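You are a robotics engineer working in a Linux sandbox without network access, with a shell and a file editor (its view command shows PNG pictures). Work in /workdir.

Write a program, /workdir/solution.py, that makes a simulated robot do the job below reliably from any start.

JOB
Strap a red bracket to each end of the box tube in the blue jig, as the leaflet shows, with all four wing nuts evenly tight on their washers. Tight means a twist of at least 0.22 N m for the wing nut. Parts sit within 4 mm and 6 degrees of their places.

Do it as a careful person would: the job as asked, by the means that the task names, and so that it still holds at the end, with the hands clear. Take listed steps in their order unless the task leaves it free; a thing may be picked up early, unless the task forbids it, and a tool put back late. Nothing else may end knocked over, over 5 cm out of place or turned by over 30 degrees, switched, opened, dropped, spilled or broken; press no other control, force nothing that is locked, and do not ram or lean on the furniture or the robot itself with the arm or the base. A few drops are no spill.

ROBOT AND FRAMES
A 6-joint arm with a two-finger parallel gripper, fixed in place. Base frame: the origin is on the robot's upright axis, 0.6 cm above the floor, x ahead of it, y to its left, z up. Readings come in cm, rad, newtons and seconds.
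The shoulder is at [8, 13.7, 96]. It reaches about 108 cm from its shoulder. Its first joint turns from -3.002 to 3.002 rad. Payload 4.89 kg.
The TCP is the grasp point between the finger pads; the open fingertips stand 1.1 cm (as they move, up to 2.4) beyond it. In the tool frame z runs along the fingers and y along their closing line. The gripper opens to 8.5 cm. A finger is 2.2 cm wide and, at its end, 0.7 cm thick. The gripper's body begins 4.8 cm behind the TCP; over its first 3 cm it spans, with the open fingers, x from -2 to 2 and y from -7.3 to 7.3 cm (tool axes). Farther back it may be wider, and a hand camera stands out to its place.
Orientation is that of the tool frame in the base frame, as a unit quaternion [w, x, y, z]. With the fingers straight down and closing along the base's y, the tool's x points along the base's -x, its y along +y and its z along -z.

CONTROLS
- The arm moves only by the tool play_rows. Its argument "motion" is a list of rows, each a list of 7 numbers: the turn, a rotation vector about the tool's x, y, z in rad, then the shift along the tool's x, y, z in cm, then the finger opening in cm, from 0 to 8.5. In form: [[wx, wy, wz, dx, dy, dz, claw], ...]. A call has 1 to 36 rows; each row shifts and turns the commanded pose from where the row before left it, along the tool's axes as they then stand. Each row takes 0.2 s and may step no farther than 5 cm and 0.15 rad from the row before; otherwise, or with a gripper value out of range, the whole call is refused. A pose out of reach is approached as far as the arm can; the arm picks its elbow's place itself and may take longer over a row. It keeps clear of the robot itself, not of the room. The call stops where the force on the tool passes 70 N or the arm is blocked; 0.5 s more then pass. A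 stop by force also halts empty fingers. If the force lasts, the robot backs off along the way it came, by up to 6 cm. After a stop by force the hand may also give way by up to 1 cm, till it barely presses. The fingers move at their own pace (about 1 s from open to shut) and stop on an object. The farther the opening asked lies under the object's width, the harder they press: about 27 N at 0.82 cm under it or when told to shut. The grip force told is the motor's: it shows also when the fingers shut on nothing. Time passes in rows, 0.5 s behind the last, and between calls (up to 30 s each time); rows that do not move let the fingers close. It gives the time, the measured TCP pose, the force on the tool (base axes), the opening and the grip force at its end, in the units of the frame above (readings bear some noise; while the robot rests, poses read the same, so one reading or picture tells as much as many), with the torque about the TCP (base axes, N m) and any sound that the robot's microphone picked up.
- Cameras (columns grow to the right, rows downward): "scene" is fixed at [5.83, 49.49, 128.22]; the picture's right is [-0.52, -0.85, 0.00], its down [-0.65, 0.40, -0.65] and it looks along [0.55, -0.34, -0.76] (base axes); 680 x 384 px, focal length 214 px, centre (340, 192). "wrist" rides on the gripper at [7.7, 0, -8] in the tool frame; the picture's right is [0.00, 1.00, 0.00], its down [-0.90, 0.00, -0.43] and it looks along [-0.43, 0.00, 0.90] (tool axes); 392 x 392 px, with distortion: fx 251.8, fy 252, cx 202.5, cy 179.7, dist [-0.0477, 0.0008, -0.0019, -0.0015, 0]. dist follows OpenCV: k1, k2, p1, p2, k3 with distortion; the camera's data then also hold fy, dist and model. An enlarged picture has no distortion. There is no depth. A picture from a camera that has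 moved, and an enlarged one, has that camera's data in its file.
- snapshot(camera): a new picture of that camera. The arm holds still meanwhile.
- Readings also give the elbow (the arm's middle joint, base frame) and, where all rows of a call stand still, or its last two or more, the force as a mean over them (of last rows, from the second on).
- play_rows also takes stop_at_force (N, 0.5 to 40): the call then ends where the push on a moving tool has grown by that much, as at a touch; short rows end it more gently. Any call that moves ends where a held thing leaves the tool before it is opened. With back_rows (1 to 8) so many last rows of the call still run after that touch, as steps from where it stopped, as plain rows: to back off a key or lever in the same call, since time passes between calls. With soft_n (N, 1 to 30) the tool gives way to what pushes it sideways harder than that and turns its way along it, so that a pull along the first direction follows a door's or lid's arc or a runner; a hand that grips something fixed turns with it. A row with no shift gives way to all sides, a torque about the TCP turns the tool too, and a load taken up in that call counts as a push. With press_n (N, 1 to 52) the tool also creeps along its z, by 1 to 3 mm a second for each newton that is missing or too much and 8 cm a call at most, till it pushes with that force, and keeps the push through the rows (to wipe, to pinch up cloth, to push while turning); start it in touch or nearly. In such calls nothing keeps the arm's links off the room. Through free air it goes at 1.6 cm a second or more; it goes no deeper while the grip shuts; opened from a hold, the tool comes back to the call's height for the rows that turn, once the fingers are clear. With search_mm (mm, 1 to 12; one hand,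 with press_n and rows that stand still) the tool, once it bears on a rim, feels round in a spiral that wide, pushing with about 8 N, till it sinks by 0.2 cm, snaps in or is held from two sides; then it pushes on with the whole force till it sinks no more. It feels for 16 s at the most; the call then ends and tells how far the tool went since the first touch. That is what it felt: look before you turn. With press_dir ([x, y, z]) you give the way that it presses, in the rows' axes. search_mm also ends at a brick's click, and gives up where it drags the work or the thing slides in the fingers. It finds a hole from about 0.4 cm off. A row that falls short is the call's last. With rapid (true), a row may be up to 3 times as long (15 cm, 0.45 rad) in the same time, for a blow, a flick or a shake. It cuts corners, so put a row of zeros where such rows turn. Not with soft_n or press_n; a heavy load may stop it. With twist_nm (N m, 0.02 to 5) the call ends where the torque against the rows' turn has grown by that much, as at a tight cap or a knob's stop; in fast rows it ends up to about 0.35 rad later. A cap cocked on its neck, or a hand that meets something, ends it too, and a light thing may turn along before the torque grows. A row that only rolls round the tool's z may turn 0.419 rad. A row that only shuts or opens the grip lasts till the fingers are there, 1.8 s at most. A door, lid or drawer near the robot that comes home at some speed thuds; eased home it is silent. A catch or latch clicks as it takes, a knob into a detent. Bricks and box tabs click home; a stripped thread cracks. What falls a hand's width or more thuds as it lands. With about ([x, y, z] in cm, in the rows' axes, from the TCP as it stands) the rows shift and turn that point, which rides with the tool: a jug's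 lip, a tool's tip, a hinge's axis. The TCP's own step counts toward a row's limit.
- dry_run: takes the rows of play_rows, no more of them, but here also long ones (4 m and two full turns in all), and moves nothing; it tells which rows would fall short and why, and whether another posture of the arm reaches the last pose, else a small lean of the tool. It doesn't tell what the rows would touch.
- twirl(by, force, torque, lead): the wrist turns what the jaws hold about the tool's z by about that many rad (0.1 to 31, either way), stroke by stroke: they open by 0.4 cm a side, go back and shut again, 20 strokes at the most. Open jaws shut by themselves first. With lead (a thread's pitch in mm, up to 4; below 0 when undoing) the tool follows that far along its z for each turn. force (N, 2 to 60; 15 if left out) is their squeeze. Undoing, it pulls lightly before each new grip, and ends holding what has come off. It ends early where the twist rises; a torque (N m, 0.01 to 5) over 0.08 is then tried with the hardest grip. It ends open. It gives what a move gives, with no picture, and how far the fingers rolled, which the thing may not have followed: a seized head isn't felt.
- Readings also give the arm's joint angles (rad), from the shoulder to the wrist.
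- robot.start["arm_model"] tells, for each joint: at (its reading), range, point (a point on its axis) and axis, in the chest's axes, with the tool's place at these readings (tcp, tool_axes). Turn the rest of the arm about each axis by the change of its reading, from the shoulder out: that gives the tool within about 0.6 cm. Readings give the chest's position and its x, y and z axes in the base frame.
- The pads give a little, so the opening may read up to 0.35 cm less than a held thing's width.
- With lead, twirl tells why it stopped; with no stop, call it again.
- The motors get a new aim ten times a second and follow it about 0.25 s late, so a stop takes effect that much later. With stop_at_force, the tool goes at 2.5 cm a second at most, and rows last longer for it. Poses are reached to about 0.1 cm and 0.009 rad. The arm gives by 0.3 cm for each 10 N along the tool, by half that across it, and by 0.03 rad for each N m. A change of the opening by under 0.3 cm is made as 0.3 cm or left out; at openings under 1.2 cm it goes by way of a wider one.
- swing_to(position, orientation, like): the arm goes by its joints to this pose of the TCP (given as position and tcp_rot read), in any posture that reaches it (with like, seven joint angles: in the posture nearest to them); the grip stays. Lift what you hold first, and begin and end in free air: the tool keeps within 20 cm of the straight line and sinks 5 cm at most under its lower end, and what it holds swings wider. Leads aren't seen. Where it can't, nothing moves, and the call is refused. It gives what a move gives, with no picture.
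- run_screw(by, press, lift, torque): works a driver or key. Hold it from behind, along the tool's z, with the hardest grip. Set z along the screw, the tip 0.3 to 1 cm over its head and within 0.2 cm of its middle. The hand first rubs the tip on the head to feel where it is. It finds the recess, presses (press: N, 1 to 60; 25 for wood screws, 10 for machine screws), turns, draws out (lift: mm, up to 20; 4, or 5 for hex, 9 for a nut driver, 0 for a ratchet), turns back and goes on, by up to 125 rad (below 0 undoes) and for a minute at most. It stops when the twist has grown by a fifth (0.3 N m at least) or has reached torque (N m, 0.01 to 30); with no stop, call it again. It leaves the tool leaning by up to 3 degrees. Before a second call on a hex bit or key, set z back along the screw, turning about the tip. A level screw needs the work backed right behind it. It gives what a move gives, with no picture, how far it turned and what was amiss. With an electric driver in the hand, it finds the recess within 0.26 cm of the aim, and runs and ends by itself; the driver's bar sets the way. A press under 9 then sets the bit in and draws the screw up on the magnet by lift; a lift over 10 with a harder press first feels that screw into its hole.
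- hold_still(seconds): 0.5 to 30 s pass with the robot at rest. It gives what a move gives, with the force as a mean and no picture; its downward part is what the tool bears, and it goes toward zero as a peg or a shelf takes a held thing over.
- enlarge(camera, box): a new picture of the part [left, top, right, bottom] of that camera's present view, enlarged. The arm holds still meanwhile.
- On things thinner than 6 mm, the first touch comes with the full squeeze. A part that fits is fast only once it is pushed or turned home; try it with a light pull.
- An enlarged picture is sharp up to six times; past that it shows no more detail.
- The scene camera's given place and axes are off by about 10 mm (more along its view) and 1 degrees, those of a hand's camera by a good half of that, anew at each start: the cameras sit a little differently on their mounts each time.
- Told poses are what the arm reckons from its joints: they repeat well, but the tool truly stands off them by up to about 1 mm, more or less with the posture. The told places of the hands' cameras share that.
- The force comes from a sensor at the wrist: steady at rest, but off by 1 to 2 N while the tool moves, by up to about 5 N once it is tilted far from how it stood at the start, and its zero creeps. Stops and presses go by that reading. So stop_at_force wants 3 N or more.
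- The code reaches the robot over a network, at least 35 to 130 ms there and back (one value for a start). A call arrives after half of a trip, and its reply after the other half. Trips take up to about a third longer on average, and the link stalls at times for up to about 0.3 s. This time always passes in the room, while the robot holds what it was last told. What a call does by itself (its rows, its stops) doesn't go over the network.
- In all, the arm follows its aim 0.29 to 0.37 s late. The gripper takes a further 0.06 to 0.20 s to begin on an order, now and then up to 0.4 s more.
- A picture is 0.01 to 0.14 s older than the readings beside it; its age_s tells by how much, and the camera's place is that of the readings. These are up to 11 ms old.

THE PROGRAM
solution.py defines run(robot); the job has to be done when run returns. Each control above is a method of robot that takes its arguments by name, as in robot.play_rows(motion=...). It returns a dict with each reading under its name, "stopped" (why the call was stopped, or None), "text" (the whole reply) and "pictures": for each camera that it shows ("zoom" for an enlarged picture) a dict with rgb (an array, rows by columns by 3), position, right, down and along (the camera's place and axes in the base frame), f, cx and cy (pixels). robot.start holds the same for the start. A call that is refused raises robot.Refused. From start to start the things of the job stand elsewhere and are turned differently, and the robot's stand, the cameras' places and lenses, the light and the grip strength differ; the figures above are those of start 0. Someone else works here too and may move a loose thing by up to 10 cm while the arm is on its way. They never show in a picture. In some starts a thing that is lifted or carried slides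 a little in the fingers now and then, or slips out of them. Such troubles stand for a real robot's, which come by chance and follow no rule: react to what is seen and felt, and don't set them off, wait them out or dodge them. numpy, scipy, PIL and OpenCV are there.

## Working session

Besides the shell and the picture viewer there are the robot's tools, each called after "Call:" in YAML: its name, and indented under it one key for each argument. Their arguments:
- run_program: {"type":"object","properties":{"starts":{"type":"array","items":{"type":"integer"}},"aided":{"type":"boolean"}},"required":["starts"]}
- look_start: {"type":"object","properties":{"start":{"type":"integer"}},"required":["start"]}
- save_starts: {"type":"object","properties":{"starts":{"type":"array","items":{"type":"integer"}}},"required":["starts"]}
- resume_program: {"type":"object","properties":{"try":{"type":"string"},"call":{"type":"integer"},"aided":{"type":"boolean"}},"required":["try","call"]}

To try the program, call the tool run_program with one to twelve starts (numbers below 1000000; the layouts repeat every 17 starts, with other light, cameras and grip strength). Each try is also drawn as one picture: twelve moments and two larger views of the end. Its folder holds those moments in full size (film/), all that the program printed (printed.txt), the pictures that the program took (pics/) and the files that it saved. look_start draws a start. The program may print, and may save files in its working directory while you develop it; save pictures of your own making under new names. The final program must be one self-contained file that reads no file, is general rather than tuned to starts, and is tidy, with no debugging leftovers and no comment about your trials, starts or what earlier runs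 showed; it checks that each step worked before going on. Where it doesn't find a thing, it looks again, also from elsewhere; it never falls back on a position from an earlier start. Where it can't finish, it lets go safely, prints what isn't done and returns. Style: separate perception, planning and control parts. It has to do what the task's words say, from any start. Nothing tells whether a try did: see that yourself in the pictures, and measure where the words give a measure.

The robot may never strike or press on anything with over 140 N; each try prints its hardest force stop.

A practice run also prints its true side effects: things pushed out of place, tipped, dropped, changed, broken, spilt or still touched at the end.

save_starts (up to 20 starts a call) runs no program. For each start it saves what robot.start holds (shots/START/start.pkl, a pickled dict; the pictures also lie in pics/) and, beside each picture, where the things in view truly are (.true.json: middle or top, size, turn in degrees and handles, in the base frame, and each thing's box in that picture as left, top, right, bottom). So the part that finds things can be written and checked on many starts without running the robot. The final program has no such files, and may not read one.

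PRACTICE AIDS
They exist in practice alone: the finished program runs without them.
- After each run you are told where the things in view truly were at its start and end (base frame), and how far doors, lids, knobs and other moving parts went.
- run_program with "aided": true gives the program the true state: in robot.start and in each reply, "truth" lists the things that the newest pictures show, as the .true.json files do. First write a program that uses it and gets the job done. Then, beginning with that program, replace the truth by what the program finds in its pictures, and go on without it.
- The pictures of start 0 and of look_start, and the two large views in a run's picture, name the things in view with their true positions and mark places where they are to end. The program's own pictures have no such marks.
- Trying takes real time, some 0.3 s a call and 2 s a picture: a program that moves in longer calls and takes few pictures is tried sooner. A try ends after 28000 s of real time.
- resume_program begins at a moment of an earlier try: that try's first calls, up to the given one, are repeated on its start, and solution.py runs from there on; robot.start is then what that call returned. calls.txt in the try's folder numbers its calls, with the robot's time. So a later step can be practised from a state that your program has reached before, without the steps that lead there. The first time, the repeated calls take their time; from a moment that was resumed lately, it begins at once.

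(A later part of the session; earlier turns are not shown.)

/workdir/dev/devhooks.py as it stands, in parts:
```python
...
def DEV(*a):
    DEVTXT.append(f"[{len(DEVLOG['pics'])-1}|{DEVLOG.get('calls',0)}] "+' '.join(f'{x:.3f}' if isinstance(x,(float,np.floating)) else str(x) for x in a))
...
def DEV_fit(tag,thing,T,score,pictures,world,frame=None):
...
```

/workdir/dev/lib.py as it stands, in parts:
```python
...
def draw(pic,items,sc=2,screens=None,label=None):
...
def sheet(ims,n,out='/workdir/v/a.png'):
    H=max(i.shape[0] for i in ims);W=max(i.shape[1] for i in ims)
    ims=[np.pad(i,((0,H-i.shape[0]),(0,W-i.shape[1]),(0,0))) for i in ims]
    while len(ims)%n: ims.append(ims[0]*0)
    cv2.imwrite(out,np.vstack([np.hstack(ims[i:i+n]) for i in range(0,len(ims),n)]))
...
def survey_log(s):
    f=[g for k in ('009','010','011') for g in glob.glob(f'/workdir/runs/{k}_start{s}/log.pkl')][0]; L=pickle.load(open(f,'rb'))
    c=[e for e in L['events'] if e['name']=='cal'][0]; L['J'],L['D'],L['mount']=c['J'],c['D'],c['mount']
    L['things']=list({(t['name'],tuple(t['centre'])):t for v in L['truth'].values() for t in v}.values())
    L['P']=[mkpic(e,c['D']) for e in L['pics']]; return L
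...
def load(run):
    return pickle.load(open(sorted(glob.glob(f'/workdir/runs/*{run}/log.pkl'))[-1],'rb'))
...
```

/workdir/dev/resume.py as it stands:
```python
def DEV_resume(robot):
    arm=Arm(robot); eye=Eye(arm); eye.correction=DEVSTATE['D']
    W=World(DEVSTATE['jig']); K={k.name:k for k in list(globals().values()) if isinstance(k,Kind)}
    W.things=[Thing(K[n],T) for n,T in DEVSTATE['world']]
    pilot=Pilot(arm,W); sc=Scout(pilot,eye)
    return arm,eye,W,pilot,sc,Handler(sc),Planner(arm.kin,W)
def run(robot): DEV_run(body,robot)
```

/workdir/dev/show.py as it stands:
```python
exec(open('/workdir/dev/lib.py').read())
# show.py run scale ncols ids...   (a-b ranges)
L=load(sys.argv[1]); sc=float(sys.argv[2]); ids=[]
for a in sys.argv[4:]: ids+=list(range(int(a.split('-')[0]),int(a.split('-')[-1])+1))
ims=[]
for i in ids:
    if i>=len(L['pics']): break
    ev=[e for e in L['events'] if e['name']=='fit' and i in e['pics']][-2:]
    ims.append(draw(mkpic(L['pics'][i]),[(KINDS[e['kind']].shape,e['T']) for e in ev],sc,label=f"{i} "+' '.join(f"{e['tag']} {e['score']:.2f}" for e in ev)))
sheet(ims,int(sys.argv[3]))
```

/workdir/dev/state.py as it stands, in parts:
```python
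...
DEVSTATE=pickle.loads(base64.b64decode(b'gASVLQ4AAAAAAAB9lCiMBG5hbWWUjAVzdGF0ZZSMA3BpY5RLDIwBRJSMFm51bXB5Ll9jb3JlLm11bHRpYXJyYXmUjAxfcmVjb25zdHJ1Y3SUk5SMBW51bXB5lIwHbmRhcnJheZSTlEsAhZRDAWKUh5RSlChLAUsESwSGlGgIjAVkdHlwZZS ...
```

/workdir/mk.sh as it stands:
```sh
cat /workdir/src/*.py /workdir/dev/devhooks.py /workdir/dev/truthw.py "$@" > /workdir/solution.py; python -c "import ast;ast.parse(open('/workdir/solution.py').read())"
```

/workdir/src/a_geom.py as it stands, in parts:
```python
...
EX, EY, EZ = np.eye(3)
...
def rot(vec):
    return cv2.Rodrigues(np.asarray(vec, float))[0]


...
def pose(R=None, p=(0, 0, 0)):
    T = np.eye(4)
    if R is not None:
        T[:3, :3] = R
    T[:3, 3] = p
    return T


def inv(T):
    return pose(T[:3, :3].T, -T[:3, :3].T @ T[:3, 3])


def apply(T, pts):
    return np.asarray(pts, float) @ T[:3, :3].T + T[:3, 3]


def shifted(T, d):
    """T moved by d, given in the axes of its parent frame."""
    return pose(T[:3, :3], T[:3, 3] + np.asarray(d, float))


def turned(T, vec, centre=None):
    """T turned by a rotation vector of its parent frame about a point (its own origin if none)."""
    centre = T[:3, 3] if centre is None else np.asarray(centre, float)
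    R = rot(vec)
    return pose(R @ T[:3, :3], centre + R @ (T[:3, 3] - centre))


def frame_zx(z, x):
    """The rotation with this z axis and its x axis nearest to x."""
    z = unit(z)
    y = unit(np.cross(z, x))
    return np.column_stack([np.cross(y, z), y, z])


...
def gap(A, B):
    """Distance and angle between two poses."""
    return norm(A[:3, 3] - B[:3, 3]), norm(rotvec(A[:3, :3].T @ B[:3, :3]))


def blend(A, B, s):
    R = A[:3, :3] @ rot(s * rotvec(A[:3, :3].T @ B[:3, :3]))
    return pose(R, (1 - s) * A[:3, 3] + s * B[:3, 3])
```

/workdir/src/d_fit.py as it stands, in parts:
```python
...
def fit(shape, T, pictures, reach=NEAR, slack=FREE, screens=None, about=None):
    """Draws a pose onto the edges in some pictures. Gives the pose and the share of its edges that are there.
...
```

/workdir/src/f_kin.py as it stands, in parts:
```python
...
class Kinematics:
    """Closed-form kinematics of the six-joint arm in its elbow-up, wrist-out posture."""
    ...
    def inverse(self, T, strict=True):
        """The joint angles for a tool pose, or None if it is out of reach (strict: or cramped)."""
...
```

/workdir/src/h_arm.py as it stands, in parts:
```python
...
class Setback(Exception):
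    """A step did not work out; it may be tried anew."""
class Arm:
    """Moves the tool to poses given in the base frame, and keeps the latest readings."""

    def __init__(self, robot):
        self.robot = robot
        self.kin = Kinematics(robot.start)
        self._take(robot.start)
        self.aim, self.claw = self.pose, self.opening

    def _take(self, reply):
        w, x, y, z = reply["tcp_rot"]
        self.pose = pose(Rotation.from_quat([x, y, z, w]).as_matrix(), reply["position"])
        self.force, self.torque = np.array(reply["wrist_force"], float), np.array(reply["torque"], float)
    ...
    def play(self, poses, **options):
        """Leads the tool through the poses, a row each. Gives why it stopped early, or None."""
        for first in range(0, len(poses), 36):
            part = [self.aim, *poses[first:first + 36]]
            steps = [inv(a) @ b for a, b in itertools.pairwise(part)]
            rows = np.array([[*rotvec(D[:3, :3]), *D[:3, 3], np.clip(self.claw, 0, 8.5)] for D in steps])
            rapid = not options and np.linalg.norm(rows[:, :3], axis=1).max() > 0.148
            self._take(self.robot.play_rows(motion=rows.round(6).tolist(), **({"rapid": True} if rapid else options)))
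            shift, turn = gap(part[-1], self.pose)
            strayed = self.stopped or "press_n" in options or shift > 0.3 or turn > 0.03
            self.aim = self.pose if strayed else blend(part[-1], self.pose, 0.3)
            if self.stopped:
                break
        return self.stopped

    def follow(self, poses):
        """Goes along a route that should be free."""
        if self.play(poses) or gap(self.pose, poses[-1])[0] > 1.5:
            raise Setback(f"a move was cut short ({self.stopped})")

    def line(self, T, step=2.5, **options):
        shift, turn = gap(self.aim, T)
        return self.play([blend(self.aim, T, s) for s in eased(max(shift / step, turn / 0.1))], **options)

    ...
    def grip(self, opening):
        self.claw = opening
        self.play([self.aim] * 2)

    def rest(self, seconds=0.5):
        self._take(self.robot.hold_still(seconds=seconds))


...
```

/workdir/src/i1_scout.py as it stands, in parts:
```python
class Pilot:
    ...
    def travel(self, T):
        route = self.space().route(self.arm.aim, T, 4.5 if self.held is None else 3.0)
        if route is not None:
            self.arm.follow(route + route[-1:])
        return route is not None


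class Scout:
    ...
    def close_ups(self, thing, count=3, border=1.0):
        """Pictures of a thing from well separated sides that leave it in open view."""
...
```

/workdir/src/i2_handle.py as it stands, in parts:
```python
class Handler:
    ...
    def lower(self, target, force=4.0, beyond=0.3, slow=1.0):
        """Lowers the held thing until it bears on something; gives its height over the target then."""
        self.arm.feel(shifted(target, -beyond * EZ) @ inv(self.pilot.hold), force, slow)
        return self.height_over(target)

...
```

```bash
cd /workdir && cat runs/020_start7/log.txt | cut -c1-170
```

```text
[-1|3] height -0.015 lateral [ 0.014 -0.008] F [-0.2  0.7  0.4] [-0.07 -0.03 -0.01] 3.760
[-1|3] touch h 7.358 tcp [0.091 0.049] F [-0.2  0.7  0.4] T [-0.07 -0.03 -0.01] q6 -2.862 o 3.760 750.400
[-1|4] first h 7.227 tcp [0.011 0.049] F [-3.4 -2.3  3.4] T [-0.07 -0.01  0.05] q6 0.281 o 3.760 753.600
[-1|7] regrip h 6.937 tcp [0.131 0.099] F [-0.8  0.1  0.1] T [ 0.   -0.08 -0.02] q6 -2.861 o 3.760 760.000
[-1|8] stroke 0 h 6.898 tcp [-0.109 -0.001] F [-6.  -4.1 -0.3] T [-0.15  0.16  0.01] q6 0.276 o 3.760 765.500
[-1|11] regrip h 7.127 tcp [0.321 0.169] F [-0.9  0.4 -0.1] T [-0.03 -0.1   0.  ] q6 -2.861 o 3.760 772.200
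[-1|12] stroke 1 h 7.287 tcp [-0.049 -0.031] F [-11.9  -9.    4.7] T [-0.01  0.27  0.01] q6 0.286 o 3.760 778.200
[-1|15] regrip h 6.986 tcp [0.541 0.259] F [-0.4  0.2 -0.6] T [-0.07 -0.04 -0.02] q6 -2.878 o 3.760 785.800
[-1|16]    >> play_rows stopped in row 6: the torque grew by the amount asked; the commanded pose is now the measured one
[-1|16] stroke 2 h 6.977 tcp [ 0.371 -0.031] F [-0.3 -0.7 -0.2] T [-0.02 -0.02 -0.04] q6 -1.955 o 3.760 788.800
[-1|17] step h 6.976 tcp [ 0.381 -0.061] F [-0.5 -1.  -0.4] T [-0.05 -0.04  0.03] q6 -1.918 o 3.760 790.100
[-1|18] step h 6.977 tcp [ 0.381 -0.081] F [-3.1 -2.9  0. ] T [ 0.01 -0.07  0.04] q6 -1.874 o 3.760 791.500
[-1|19] step h 6.976 tcp [ 0.351 -0.091] F [-3.  -5.   0.2] T [-0.07 -0.16  0.06] q6 -1.819 o 3.760 793.000
[-1|20] step h 6.996 tcp [ 0.331 -0.091] F [-2.2 -5.4  0.6] T [-0.01 -0.09  0.06] q6 -1.770 o 3.760 794.400
[-1|21] step h 6.996 tcp [ 0.311 -0.111] F [-2.3 -5.3  0.4] T [-0.05 -0.11  0.05] q6 -1.716 o 3.760 795.700
[-1|22] step h 7.016 tcp [ 0.301 -0.111] F [-4.  -6.3  1.2] T [-0.12 -0.01  0.06] q6 -1.667 o 3.760 797.100
[-1|23] step h 7.046 tcp [ 0.301 -0.101] F [-4.7 -6.8  1.4] T [-0.13 -0.04  0.07] q6 -1.618 o 3.760 798.500
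[-1|24] step h 6.996 tcp [ 0.261 -0.141] F [-5.7 -7.8  2.8] T [-0.12  0.    0.09] q6 -1.564 o 3.760 799.800
[-1|25] step h 7.026 tcp [ 0.281 -0.141] F [-4.7 -6.9  1.1] T [-0.06 -0.06  0.07] q6 -1.518 o 3.760 801.200
[-1|26] step h 6.996 tcp [ 0.221 -0.171] F [-5.6 -7.8  2.9] T [-0.09  0.    0.07] q6 -1.466 o 3.760 802.500
[-1|27] step h 7.016 tcp [ 0.211 -0.191] F [-5.6 -7.5  2.7] T [-0.1   0.01  0.07] q6 -1.415 o 3.760 803.900
[-1|28] step h 7.056 tcp [ 0.211 -0.171] F [-8.1 -9.   3.7] T [-0.17  0.02  0.09] q6 -1.368 o 3.760 805.300
[-1|29] step h 7.036 tcp [ 0.211 -0.231] F [-7.4 -9.5  3.6] T [-0.24  0.    0.09] q6 -1.319 o 3.760 806.600
[-1|30] step h 7.036 tcp [ 0.181 -0.241] F [-7.7 -9.1  3.7] T [-0.11  0.06  0.08] q6 -1.269 o 3.760 808.000
[-1|31] step h 7.016 tcp [ 0.141 -0.291] F [-7.5 -9.2  3.7] T [-0.06  0.07  0.08] q6 -1.222 o 3.760 809.400
[-1|32] step h 7.046 tcp [ 0.141 -0.281] F [ -9.  -10.7   5. ] T [-0.15  0.25  0.09] q6 -1.171 o 3.760 810.700
[-1|33] step h 7.116 tcp [ 0.171 -0.251] F [ -9.8 -10.3   5. ] T [-0.22  0.16  0.08] q6 -1.119 o 3.760 812.100
[-1|34] step h 7.146 tcp [ 0.171 -0.241] F [ -9.4 -10.4   5. ] T [-0.16  0.2   0.09] q6 -1.070 o 3.760 813.400
[-1|35] step h 7.126 tcp [ 0.131 -0.261] F [ -9.9 -10.4   4.4] T [-0.24  0.27  0.1 ] q6 -1.018 o 3.760 814.800
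[-1|36] step h 7.106 tcp [ 0.081 -0.271] F [ -9.7 -10.5   4. ] T [-0.23  0.36  0.09] q6 -0.972 o 3.760 816.200
[-1|37] step h 7.106 tcp [ 0.051 -0.271] F [-10.1 -10.8   4.1] T [-0.19  0.31  0.08] q6 -0.920 o 3.760 817.500
[-1|38] step h 7.096 tcp [ 0.041 -0.301] F [-11.  -11.6   6.3] T [-0.16  0.24  0.1 ] q6 -0.867 o 3.760 818.900
[-1|39] step h 7.116 tcp [ 0.031 -0.291] F [-12.2 -12.3   7.2] T [-0.24  0.35  0.09] q6 -0.820 o 3.760 820.200
[-1|40] step h 7.136 tcp [ 0.031 -0.281] F [-12.  -11.5   5.3] T [-0.24  0.36  0.09] q6 -0.770 o 3.760 821.600
[-1|41] step h 7.146 tcp [ 0.001 -0.311] F [-12.7 -12.4   7.1] T [-0.18  0.31  0.09] q6 -0.719 o 3.760 823.000
[-1|42] step h 7.136 tcp [-0.019 -0.321] F [-12.6 -12.1   6.9] T [-0.25  0.36  0.08] q6 -0.672 o 3.760 824.300
[-1|43] step h 7.136 tcp [-0.039 -0.321] F [-12.9 -12.5   7. ] T [-0.18  0.33  0.07] q6 -0.621 o 3.760 825.700
[-1|44] step h 7.166 tcp [-0.029 -0.311] F [-14.6 -13.4   8.1] T [-0.22  0.39  0.08] q6 -0.569 o 3.760 827.100
[-1|45] step h 7.176 tcp [-0.019 -0.321] F [-15.  -12.    7.4] T [-0.05  0.49  0.08] q6 -0.522 o 3.760 828.400
[-1|46] step h 7.176 tcp [-0.039 -0.331] F [-12.7 -12.3   7. ] T [-0.14  0.32  0.07] q6 -0.469 o 3.760 829.800
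[-1|47] rest h 7.176 tcp [-0.039 -0.321] F [-12.4 -12.1   7.1] T [-0.17  0.37  0.06] q6 -0.469 o 3.760 831.400
[-1|48] rest h 7.176 tcp [-0.029 -0.321] F [-12.5 -12.1   7.4] T [-0.14  0.36  0.06] q6 -0.469 o 3.760 832.900
[-1|49] rest h 7.186 tcp [-0.029 -0.321] F [-12.5 -12.1   7.1] T [-0.14  0.35  0.06] q6 -0.469 o 3.760 834.500
[-1|50] open h 7.076 tcp [-0.109 -0.341] F [-0.3  0.  -0.5] T [ 0.   -0.05 -0.01] q6 -0.468 o 5.000 837.000
[-1|51] regrip h 7.086 tcp [-0.109 -0.341] F [-0.2 -0.1 -0.6] T [ 0.01 -0.03 -0.01] q6 -0.469 o 3.760 838.700
[-1|52] step h 7.116 tcp [-0.069 -0.301] F [-12.5 -11.6   6.1] T [-0.17  0.39  0.06] q6 -0.456 o 3.760 840.100
[-1|53] step h 7.126 tcp [-0.019 -0.331] F [-14.9 -11.4   7.9] T [-0.13  0.31  0.07] q6 -0.433 o 3.760 841.400
[-1|54] step h 7.086 tcp [-0.059 -0.351] F [-13.7 -10.8   6.2] T [-0.21  0.38  0.06] q6 -0.412 o 3.760 842.800
[-1|55] step h 7.156 tcp [-0.009 -0.321] F [-15.2 -11.6   7.8] T [-0.13  0.33  0.07] q6 -0.393 o 3.760 844.200
[-1|56] step h 7.136 tcp [-0.039 -0.311] F [-12.9 -11.9   7.1] T [-0.17  0.22  0.07] q6 -0.367 o 3.760 845.500
[-1|57] step h 7.146 tcp [-0.009 -0.331] F [-14.8 -11.3   8. ] T [-0.15  0.37  0.07] q6 -0.356 o 3.760 846.900
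[-1|58] step h 7.146 tcp [-0.049 -0.301] F [-12.9 -11.6   7.3] T [-0.02  0.33  0.04] q6 -0.326 o 3.760 848.300
[-1|59] step h 7.156 tcp [-0.009 -0.311] F [-14.  -12.9   8.5] T [-0.19  0.35  0.06] q6 -0.316 o 3.760 849.600
[-1|60] step h 7.146 tcp [-0.039 -0.321] F [-12.7 -11.8   7.4] T [-0.17  0.24  0.05] q6 -0.290 o 3.760 851.000
[-1|61] step h 7.136 tcp [-0.039 -0.331] F [-13.5 -10.4   6.8] T [-0.07  0.25  0.05] q6 -0.271 o 3.760 852.400
[-1|62] open h 7.086 tcp [-0.089 -0.401] F [-0.3  0.1 -0.2] T [-0.01 -0.04  0.  ] q6 -0.271 o 5.000 855.000
[2|70] seated wing nut 0.76 at [-9.28 -4.05  8.1 ] tilt 0.2 moved [0.11 0.07 0.31] [ 0.2 -0.1 -1.4] | truth-fit [ 0.03 -0.06 -0.  ] tilt 0
[2|70] 7.083
[2|70] real 240.444 cpu 0.955
```

```bash
cd /workdir
python - <<'E'
p='src/h_arm.py'; s=open(p).read()
s=s.replace('''            shift, turn = gap(part[-1], self.pose)
            strayed = self.stopped or "press_n" in options or shift > 0.3 or turn > 0.03
            self.aim = self.pose if strayed else blend(part[-1], self.pose, 0.3)
            if self.stopped:
                break
''','''            self.aim = self.pose if self.stopped else part[-1]
            if self.stopped:
                break
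            if "press_n" in options:
                crept = apply(inv(self.aim), self.pose[:3, 3]) * ((1, 1, 1) if "search_mm" in options else EZ)
                self.aim = self.aim @ pose(None, crept - EZ * self.GIVE * (self.force @ self.aim[:3, 2]))
''')
s=s.replace('''keeps the latest readings."""
''','''keeps the latest readings."""

    GIVE = 0.03     # cm that the arm yields along the tool for each newton
''')
s=s.replace('''            raise Setback(f"a move was cut short ({self.stopped})")
''','''            self.aim = self.pose
            raise Setback(f"a move was cut short ({self.stopped})")
        self.aim = blend(self.aim, self.pose, 0.5)
''')
open(p,'w').write(s)
E
cat > dev/x8.py <<'E'
def body(robot):
    arm,eye,W,pilot,sc,H,P=DEV_resume(robot); J=W.jig; T=DEVSTATE['T']; pilot.hold=DEVSTATE['hold']; pilot.held=W.things[-1]; b=T[:3,3]; th=pilot.held
    def say(t):
        n=(arm.pose@pilot.hold)[:3,3]; DEV(t,'h',n[2]-J[2,3],(arm.pose[:3,3]-b)[:2].round(2),'F',arm.force,'T',arm.torque[2],'q6',arm.reply['joint angles'][6],arm.opening,arm.reply['time_s'])
    arm.claw=2.9
    H.lower(T,beyond=.8,slow=1.6); say('touch'); A=arm.pose; c=(A@pilot.hold)[:3,3]
    arm.play([turned(arm.aim,-EZ*math.pi*(i+1)/12,c) for i in range(12)] if 0 else [turned(arm.aim,-EZ*math.pi*(i+1)/22,c) for i in range(22)],press_n=5,twist_nm=0.15); say(f'first')
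    A=pose(frame_zx(-EZ,A[:3,0]),[*(A[:2,3]+arm.pose[:2,3])/2,A[2,3]-.3])
    for st in range(14):
        arm.grip(5.0); arm.play([A@pose(rot(EZ*math.pi*(8-i)/8)) for i in range(9)]+[A]); arm.grip(2.9); say('regrip'); p0=arm.pose[:3,3]
        arm.play([arm.aim@pose(rot(EZ*math.pi*(i+1)/16)) for i in range(16)],twist_nm=0.1); say(f'stroke {st}')
        if arm.stopped: break
        A[:2,3]=(p0+arm.pose[:3,3])[:2]/2
    pilot.held=None
    for k in range(20):
        arm.play([arm.aim@pose(rot(EZ*.06))]*3); say('step')
        if abs(arm.torque[2])>.42: break
    for k in range(2): arm.rest(1); say('rest')
    arm.play([arm.aim@pose(rot(EZ*-.05))]*2); say('back')
    arm.grip(5); arm.grip(2.9); say('regrip')
    for k in range(6):
        arm.play([arm.aim@pose(rot(EZ*.02))]*3); say('step')
        if abs(arm.torque[2])>.42: break
    arm.grip(5); say('open'); th.pose=pose(frame_zx(EZ,arm.pose[:3,1]),b-.6*EZ); arm.line(shifted(arm.pose,4*EZ))
    pics=sc.close_ups(th); T,s=fit(th.shape,th.pose,pics); DEV_fit('seated',th,T,s,pics,W); DEV(T[2,3]-J[2,3])
E
sh mk.sh dev/state.py dev/resume.py dev/x8.py
```

```text
(no output)
```

Call:
resume_program:
  try: "017_start7"
  call: 422
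  aided: true

```text
start 7: the program ran to its end; ended at 965 s after 100 calls; force stops 0; side effects: none; picture: runs/021_start7/film.png
truly, at the start (base frame, cm): box tube middle [13.9, 79.9, 76.3], turned -157.0 degrees; black bolt strap middle [48.5, 64.3, 73.8], turned -34.0 degrees; red angle bracket middle [23.7, 68.6, 77.1], turned -109.0 degrees; large washer middle [66.4, 38.0, 75.6], turned -138.0 degrees; large washer middle [70.4, 33.5, 75.6], turned -138.0 degrees; black bolt strap middle [62.8, 51.3, 73.8], turned -35.0 degrees; red angle bracket middle [30.9, 66.3, 77.1], turned -109.0 degrees; large washer middle [70.0, 41.3, 75.6], turned -138.0 degrees; large washer middle [74.1, 36.9, 75.6], turned -138.0 degrees; wing nut middle [67.7, 29.8, 75.3], turned 5.0 degrees; wing nut middle [54.5, 24.4, 74.1], turned -125.0 degrees; wing nut middle [58.8, 22.6, 74.1], turned -45.0 degrees; wing nut middle [76.7, 40.6, 74.1], turned 85.0 degrees; square picket middle [69.5, 14.6, 84.0], turned -41.0 degrees; square picket middle [72.5, 18.0, 84.0], turned -41.0 degrees; peg board middle [66.5, 34.1, 74.6], turned -48.0 degrees
truly, at the end (base frame, cm): box tube middle [47.3, 47.5, 77.3], turned -41.0 degrees; black bolt strap middle [40.2, 53.6, 77.8], turned 47.0 degrees; red angle bracket middle [54.4, 41.2, 78.7], turned 49.0 degrees; large washer middle [42.8, 56.4, 82.1], turned -71.0 degrees; large washer middle [37.4, 50.6, 80.2], turned -12.0 degrees; red angle bracket middle [40.2, 54.1, 79.2], turned -133.0 degrees; wing nut middle [37.4, 50.6, 81.5], turned -89.0 degrees; wing nut middle [54.5, 24.4, 74.1], turned -125.0 degrees; wing nut middle [58.8, 22.6, 74.1], turned -45.0 degrees; wing nut middle [76.7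, 40.6, 74.1], turned 85.0 degrees; batten board middle [26.7, 67.6, 76.0], turned -19.0 degrees; leaflet middle [66.5, 66.7, 88.0], turned -39.0 degrees; peg board middle [66.5, 34.1, 74.6], turned -48.0 degrees
```

```bash
cd /workdir && cat runs/021_start7/log.txt | cut -c1-170
```

```text
[-1|3] height -0.015 lateral [ 0.016 -0.008] F [-0.5  0.8  0.5] [-0.09 -0.06  0.  ] 3.760
[-1|3] touch h 7.358 [0.1  0.04] F [-0.5  0.8  0.5] T 0.000 q6 -2.864 3.760 750.300
[-1|4] first h 7.257 [-0.08 -0.06] F [1.9 2.1 4.2] T 0.010 q6 0.284 3.760 755.500
[-1|7] regrip h 6.978 [-0.03 -0.02] F [-0.6  0.3 -0.3] T -0.010 q6 -2.862 3.760 762.000
[-1|8] stroke 0 h 6.917 [-0.07 -0.02] F [-0.5  0.5 -0.7] T 0.030 q6 0.276 3.760 766.000
[-1|11] regrip h 6.998 [-0.11 -0.05] F [-0.4  0.4 -0.2] T -0.020 q6 -2.862 3.760 772.800
[-1|12] stroke 1 h 6.947 [0.01 0.01] F [ 2.2  2.1 -0.2] T 0.020 q6 0.283 3.760 777.700
[-1|15] regrip h 6.969 [-0.07 -0.05] F [ 0.   0.4 -0.3] T -0.010 q6 -2.859 3.760 784.500
[-1|16] stroke 2 h 6.908 [-0.05 -0.01] F [ 2.5  2.5 -0.1] T 0.030 q6 0.286 3.760 788.800
[-1|19] regrip h 6.988 [-0.15 -0.04] F [-0.2  0.1 -0.3] T 0.000 q6 -2.857 3.760 794.700
[-1|20] stroke 3 h 6.907 [0.01 0.01] F [ 2.6  3.2 -0.6] T 0.040 q6 0.281 3.760 799.500
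[-1|23] regrip h 6.988 [-0.12 -0.04] F [-0.2 -0.2 -0.1] T 0.000 q6 -2.861 3.760 806.700
[-1|24] stroke 4 h 6.917 [-0.03  0.04] F [ 2.6  2.  -0.2] T 0.030 q6 0.286 3.760 811.100
[-1|27] regrip h 6.958 [-0.13 -0.04] F [-0.1  0.  -0.7] T -0.010 q6 -2.859 3.760 817.000
[-1|28] stroke 5 h 6.887 [-0.05  0.01] F [ 2.8  2.1 -0.2] T 0.040 q6 0.286 3.760 821.300
[-1|31] regrip h 7.018 [-0.13 -0.05] F [-0.2  0.   0. ] T 0.000 q6 -2.861 3.760 827.400
[-1|32] stroke 6 h 6.957 [-0.02 -0.  ] F [ 2.3  2.3 -0.4] T 0.020 q6 0.283 3.760 831.500
[-1|35] regrip h 6.958 [-0.11 -0.08] F [-0.5 -0.1 -0.3] T 0.010 q6 -2.859 3.760 837.600
[-1|36] stroke 7 h 6.887 [-0.02  0.01] F [ 2.8  2.4 -0.6] T 0.040 q6 0.284 3.760 842.300
[-1|39] regrip h 7.018 [-0.1  -0.03] F [-0.2  0.1 -0.5] T 0.020 q6 -2.862 3.760 848.900
[-1|40] stroke 8 h 6.957 [-0.07  0.02] F [ 2.6  2.3 -0.2] T 0.050 q6 0.284 3.760 853.600
[-1|43] regrip h 6.988 [-0.13 -0.04] F [ 0.4  0.3 -0.4] T 0.010 q6 -2.859 3.760 860.200
[-1|44] stroke 9 h 6.927 [-0.01  0.02] F [ 2.8  2.3 -0.3] T 0.040 q6 0.286 3.760 865.800
[-1|47] regrip h 7.039 [-0.09 -0.02] F [-0.3 -0.2 -0.5] T 0.010 q6 -2.862 3.760 872.500
[-1|48] stroke 10 h 6.947 [-0.07  0.02] F [ 2.6  1.8 -0.5] T 0.020 q6 0.279 3.760 876.900
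[-1|51] regrip h 6.988 [-0.15 -0.03] F [-0.2 -0.3 -0.4] T 0.020 q6 -2.859 3.760 882.800
[-1|52] stroke 11 h 6.907 [ 0.02 -0.  ] F [ 2.4  1.3 -0.7] T 0.050 q6 0.283 3.760 886.800
[-1|55] regrip h 6.968 [-0.14 -0.07] F [ 0.   0.3 -0.7] T 0.020 q6 -2.861 3.760 893.600
[-1|56] stroke 12 h 6.907 [0.02 0.02] F [ 3.2  2.  -0.4] T 0.050 q6 0.281 3.760 899.100
[-1|59] regrip h 6.968 [-0.14 -0.05] F [-0.2  0.  -0.7] T 0.010 q6 -2.862 3.760 905.200
[-1|60]    >> play_rows stopped in row 7: the torque grew by the amount asked; the commanded pose is now the measured one
[-1|60] stroke 13 h 7.088 [-0.11 -0.02] F [-0.7 -0.1  1.6] T -0.050 q6 -1.983 3.760 907.500
[-1|61] step h 7.088 [-0.12 -0.  ] F [-0.4  0.3  2.3] T 0.030 q6 -1.936 3.760 908.800
[-1|62] step h 7.088 [-0.12 -0.  ] F [-0.7  0.   2.2] T 0.040 q6 -1.881 3.760 910.200
[-1|63] step h 7.088 [-0.12 -0.  ] F [0.  0.2 2.4] T 0.420 q6 -1.833 3.760 911.500
[-1|64] step h 7.118 [-0.12  0.01] F [-0.6  0.1  2.6] T 0.340 q6 -1.768 3.720 912.900
[-1|65] step h 7.147 [-0.09  0.01] F [-0.8 -0.5  4.4] T 0.160 q6 -1.703 3.690 915.000
[-1|66] step h 7.167 [-0.09  0.01] F [-0.7 -0.7  4.6] T 0.060 q6 -1.642 3.650 916.300
[-1|67] step h 7.187 [-0.08 -0.  ] F [-0.9  0.   4.2] T -0.040 q6 -1.578 3.550 918.400
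[-1|68]    >> play_rows stopped in row 3: the held thing left the tool; the commanded pose is now the measured one
[-1|68] step h 6.918 [-0.1  -0.01] F [-0.5  0.4 -0.2] T 0.000 q6 -1.518 2.830 919.300
[-1|69] step h 6.928 [-0.11 -0.01] F [-0.2  0.5 -0.2] T 0.010 q6 -1.463 2.830 920.700
[-1|70] step h 6.928 [-0.11 -0.01] F [-0.5  0.5 -0.2] T 0.000 q6 -1.396 2.830 922.100
[-1|71] step h 6.938 [-0.11 -0.01] F [-0.2  0.3 -0.5] T 0.000 q6 -1.340 2.830 923.500
[-1|72] step h 6.938 [-0.11 -0.01] F [-0.3  0.5  0.2] T 0.010 q6 -1.278 2.830 924.800
[-1|73] step h 6.938 [-0.12 -0.01] F [-0.5  0.6 -0.9] T 0.000 q6 -1.222 2.830 926.200
[-1|74] step h 6.938 [-0.12 -0.01] F [ 0.   0.4 -0.4] T 0.000 q6 -1.159 2.830 927.500
[-1|75] step h 6.938 [-0.12 -0.01] F [-0.3  0.4 -0.3] T 0.000 q6 -1.096 2.830 928.900
[-1|76] step h 6.938 [-0.13 -0.  ] F [-0.1  0.7 -0.8] T 0.000 q6 -1.040 2.830 930.300
[-1|77] step h 6.938 [-0.13 -0.  ] F [-0.1  0.3 -0.2] T 0.000 q6 -0.979 2.830 931.700
[-1|78] step h 6.938 [-0.14 -0.  ] F [-0.3  0.1 -0.5] T 0.000 q6 -0.915 2.830 933.000
[-1|79] step h 6.938 [-0.14 -0.  ] F [-0.2  0.5 -0.2] T -0.010 q6 -0.859 2.830 934.400
[-1|80] step h 6.938 [-0.14 -0.  ] F [-0.5  0.3 -0.3] T 0.010 q6 -0.801 2.830 935.800
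[-1|81] rest h 6.938 [-0.14 -0.  ] F [-0.2  0.3 -0.5] T 0.020 q6 -0.801 2.830 937.300
[-1|82] rest h 6.938 [-0.14 -0.  ] F [-0.2  0.5 -0.3] T 0.020 q6 -0.801 2.830 938.900
[-1|83] back h 6.938 [-0.14 -0.  ] F [-0.3  0.3 -0.2] T -0.010 q6 -0.848 2.830 940.100
[-1|85] regrip h 6.938 [-0.15 -0.  ] F [-0.2  0.5 -0.3] T 0.000 q6 -0.848 2.960 943.200
[-1|86] step h 6.948 [-0.15 -0.  ] F [-0.2  0.6 -0.4] T -0.010 q6 -0.831 2.960 944.600
[-1|87] step h 6.948 [-0.15 -0.  ] F [ 0.   0.4 -0.4] T 0.000 q6 -0.810 2.960 945.900
[-1|88] step h 6.948 [-0.15 -0.  ] F [ 0.1  0.6 -0.7] T 0.010 q6 -0.785 2.960 947.300
[-1|89] step h 6.938 [-0.17 -0.  ] F [-0.3  0.4 -0.4] T 0.000 q6 -0.768 2.960 948.700
[-1|90] step h 6.938 [-0.17 -0.  ] F [-0.8  0.2 -0.5] T 0.000 q6 -0.750 2.960 950.000
[-1|91] step h 6.938 [-0.17 -0.  ] F [-0.3  0.5 -0.4] T 0.000 q6 -0.726 2.960 951.400
[-1|92] open h 6.938 [-0.17 -0.  ] F [-0.2  0.6 -0.2] T 0.000 q6 -0.726 5.040 953.000
[2|100] seated wing nut 0.35 at [-9.44 -4.16  7.45] tilt 2.1 moved [-0.05 -0.05 -0.34] [ 1.5 -1.5 -5. ] | truth-fit [ 0.12 -0.01 -0.05] tilt 0
[2|100] 6.434
[2|100] real 354.748 cpu 1.095
```

```bash
cd /workdir && python dev/show.py 021_start7 1.2 3 0-2
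```

```text
(no output)
```

View /workdir/v/a.png

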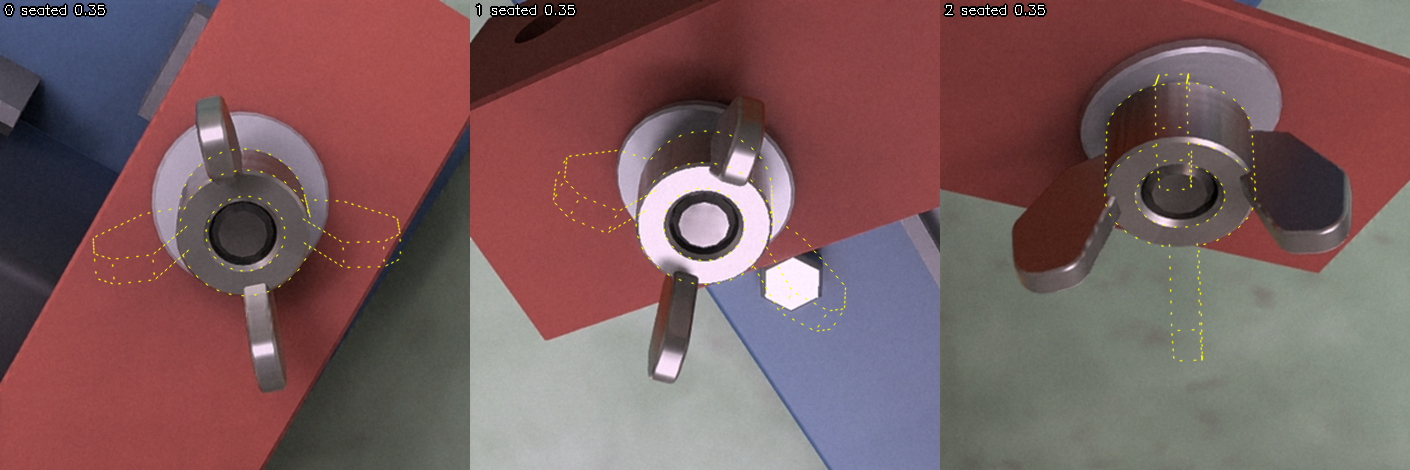

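```bash
cd /workdir
cat > /tmp/t.py <<'E'
exec(open('/workdir/dev/lib.py').read())
for s in range(17):
    f=[g for k in ('009','010','011') for g in glob.glob(f'/workdir/runs/{k}_start{s}/log.pkl')][0]; L=pickle.load(open(f,'rb'))
    J=[e for e in L['events'] if e['name']=='cal'][0]['J']; kin=Kinematics(pickle.load(open(f'/workdir/shots/{s}/start.pkl','rb')))
    r=[]
    for up in (9.5,14,19):
      for x,y in ((9.3,4.1),(-9.3,4.1)):
        q=kin.inverse(pose(frame_zx(-EZ,-J[:3,1]),apply(J,(x,y,up))),False); r.append(None if q is None else round(float(q[2]),2))
    print(s,r,apply(inv(J),kin.base).round(0))
E
python /tmp/t.py; grep -h "touch\|calibrate" runs/012*/log.txt runs/013*/log.txt | grep -v floor | cut -c1-170| head -20
```

```text
0 [0.9, 0.87, 0.85, 0.81, 0.77, 0.73] [  2. -79.  22.]
1 [1.52, 1.55, 1.48, 1.51, 1.42, 1.45] [ -3. -64.  21.]
2 [1.12, 1.18, 1.07, 1.13, 1.01, 1.07] [ -5. -74.  21.]
3 [1.23, 1.33, 1.18, 1.28, 1.12, 1.22] [-10. -70.  20.]
4 [0.83, 0.91, 0.77, 0.85, 0.68, 0.77] [ -6. -79.  21.]
5 [1.38, 1.44, 1.34, 1.4, 1.28, 1.34] [ -6. -67.  22.]
6 [1.58, 1.62, 1.54, 1.58, 1.48, 1.52] [ -4. -62.  21.]
7 [1.58, 1.58, 1.54, 1.54, 1.49, 1.48] [  0. -63.  22.]
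8 [1.09, 1.01, 1.05, 0.97, 0.98, 0.9] [  7. -76.  22.]
9 [1.04, 0.96, 1.0, 0.92, 0.93, 0.84] [  7. -77.  22.]
10 [1.22, 1.29, 1.18, 1.25, 1.12, 1.18] [ -6. -71.  22.]
11 [1.39, 1.6, 1.35, 1.56, 1.29, 1.51] [-22. -62.  22.]
12 [1.29, 1.27, 1.25, 1.23, 1.19, 1.17] [  3. -71.  22.]
13 [1.43, 1.46, 1.39, 1.42, 1.33, 1.36] [ -4. -66.  21.]
14 [0.94, 1.04, 0.89, 1.0, 0.81, 0.93] [ -9. -77.  21.]
15 [1.51, 1.48, 1.46, 1.44, 1.4, 1.38] [  2. -65.  20.]
16 [1.27, 1.23, 1.23, 1.19, 1.16, 1.12] [  4. -72.  21.]
[9|21] calibrate [0.73, 0.73, 0.31, 0.75, 0.76, 0.77, 0.74, 0.77, 0.34] [0.053 0.347 1.465] [47.163 47.609 74.113] 0.409
[9|21] calibrate [0.73, 0.73, 0.72, 0.75, 0.76, 0.77, 0.74, 0.77, 0.74] [0.11  0.347 1.486] [47.162 47.601 74.089] 0.442
[9|21] calibrate [0.73, 0.73, 0.72, 0.75, 0.76, 0.77, 0.74, 0.77, 0.74] [0.109 0.348 1.487] [47.162 47.601 74.089] 0.442
[9|25] touch 0.018
[9|25] calibrate [0.73, 0.73, 0.72, 0.75, 0.76, 0.77, 0.74, 0.77, 0.74] [0.109 0.369 1.474] [47.162 47.601 74.105] 0.444
```

```bash
cd /workdir && cat dev/x4.py | tail -16; cat > /tmp/t.py <<'E'
exec(open('/workdir/dev/lib.py').read())
L=survey_log(11); print([(e['name'],e['pic']) for e in L['events']], len(L['P']))
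sheet([draw(p,[],0.62,label=str(i)) for i,p in enumerate(L['P']) if i>=10],7)
E
python /tmp/t.py
```

```text
    view((0,0,0),[36],[75],[0]); p=eye.take(); J,s=fit_jig(p,blue_patches(p)+[J]); J=upright_jig(J); sight=[]; DEV(s,J[:3,3])
    for el,az in ((65,0),(38,0),(38,80),(65,130),(95,90),(95,0),(95,-90),(65,-130),(38,-80)):
        if view((0,0,0),[23,27,32],[el,el+(65-el)*.3],[az]):
            p=eye.take(); T,s=fit(JIG,J,[p],(1.2,.8,.5,.3,.2,.1)); DEV(el,az,s,T[:3,3]); sight.append((p,T))
    eye.correction,J,rms=calibrate(sight); DEV('cal',rotvec(eye.correction[:3,:3]),eye.correction[:3,3],J[:3,3],rms)
    DEV_event('cal',J=J,D=eye.correction,mount=eye.mount)
    for x,y in ((-42,-4),(-42,14),(-18,14),(-18,-8),(4,-8),(4,14),(26,14),(26,-8)):
        if view((x,y,0),[36,42,48],[78,68,58],[0,20,-20] if x<-30 else [0]):
            eye.take(); DEV_event('wide'); eye.take((105,125),105); eye.take((290,125),105)
    view((0,24,10),[45],[35],[0]); eye.take(); DEV_event('leaf')
    view((36,0,5),[42],[45],[-70]); eye.take(); DEV_event('rack')
    view((0,0,0),[25],[65],[0])
    for o in (8.5,3.8,1.0):
        arm.grip(o); eye.take((196,280),40+17*o); DEV_event('pads')
    DEV(arm.reply['time_s'])
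def run(robot): DEV_run(body,robot)
[('cal', 9), ('wide', 10), ('wide', 13), ('wide', 16), ('wide', 19), ('wide', 22), ('wide', 25), ('wide', 28), ('wide', 31), ('leaf', 34), ('rack', 35), ('pads', 36), ('pads', 37), ('pads', 38)] 39
```

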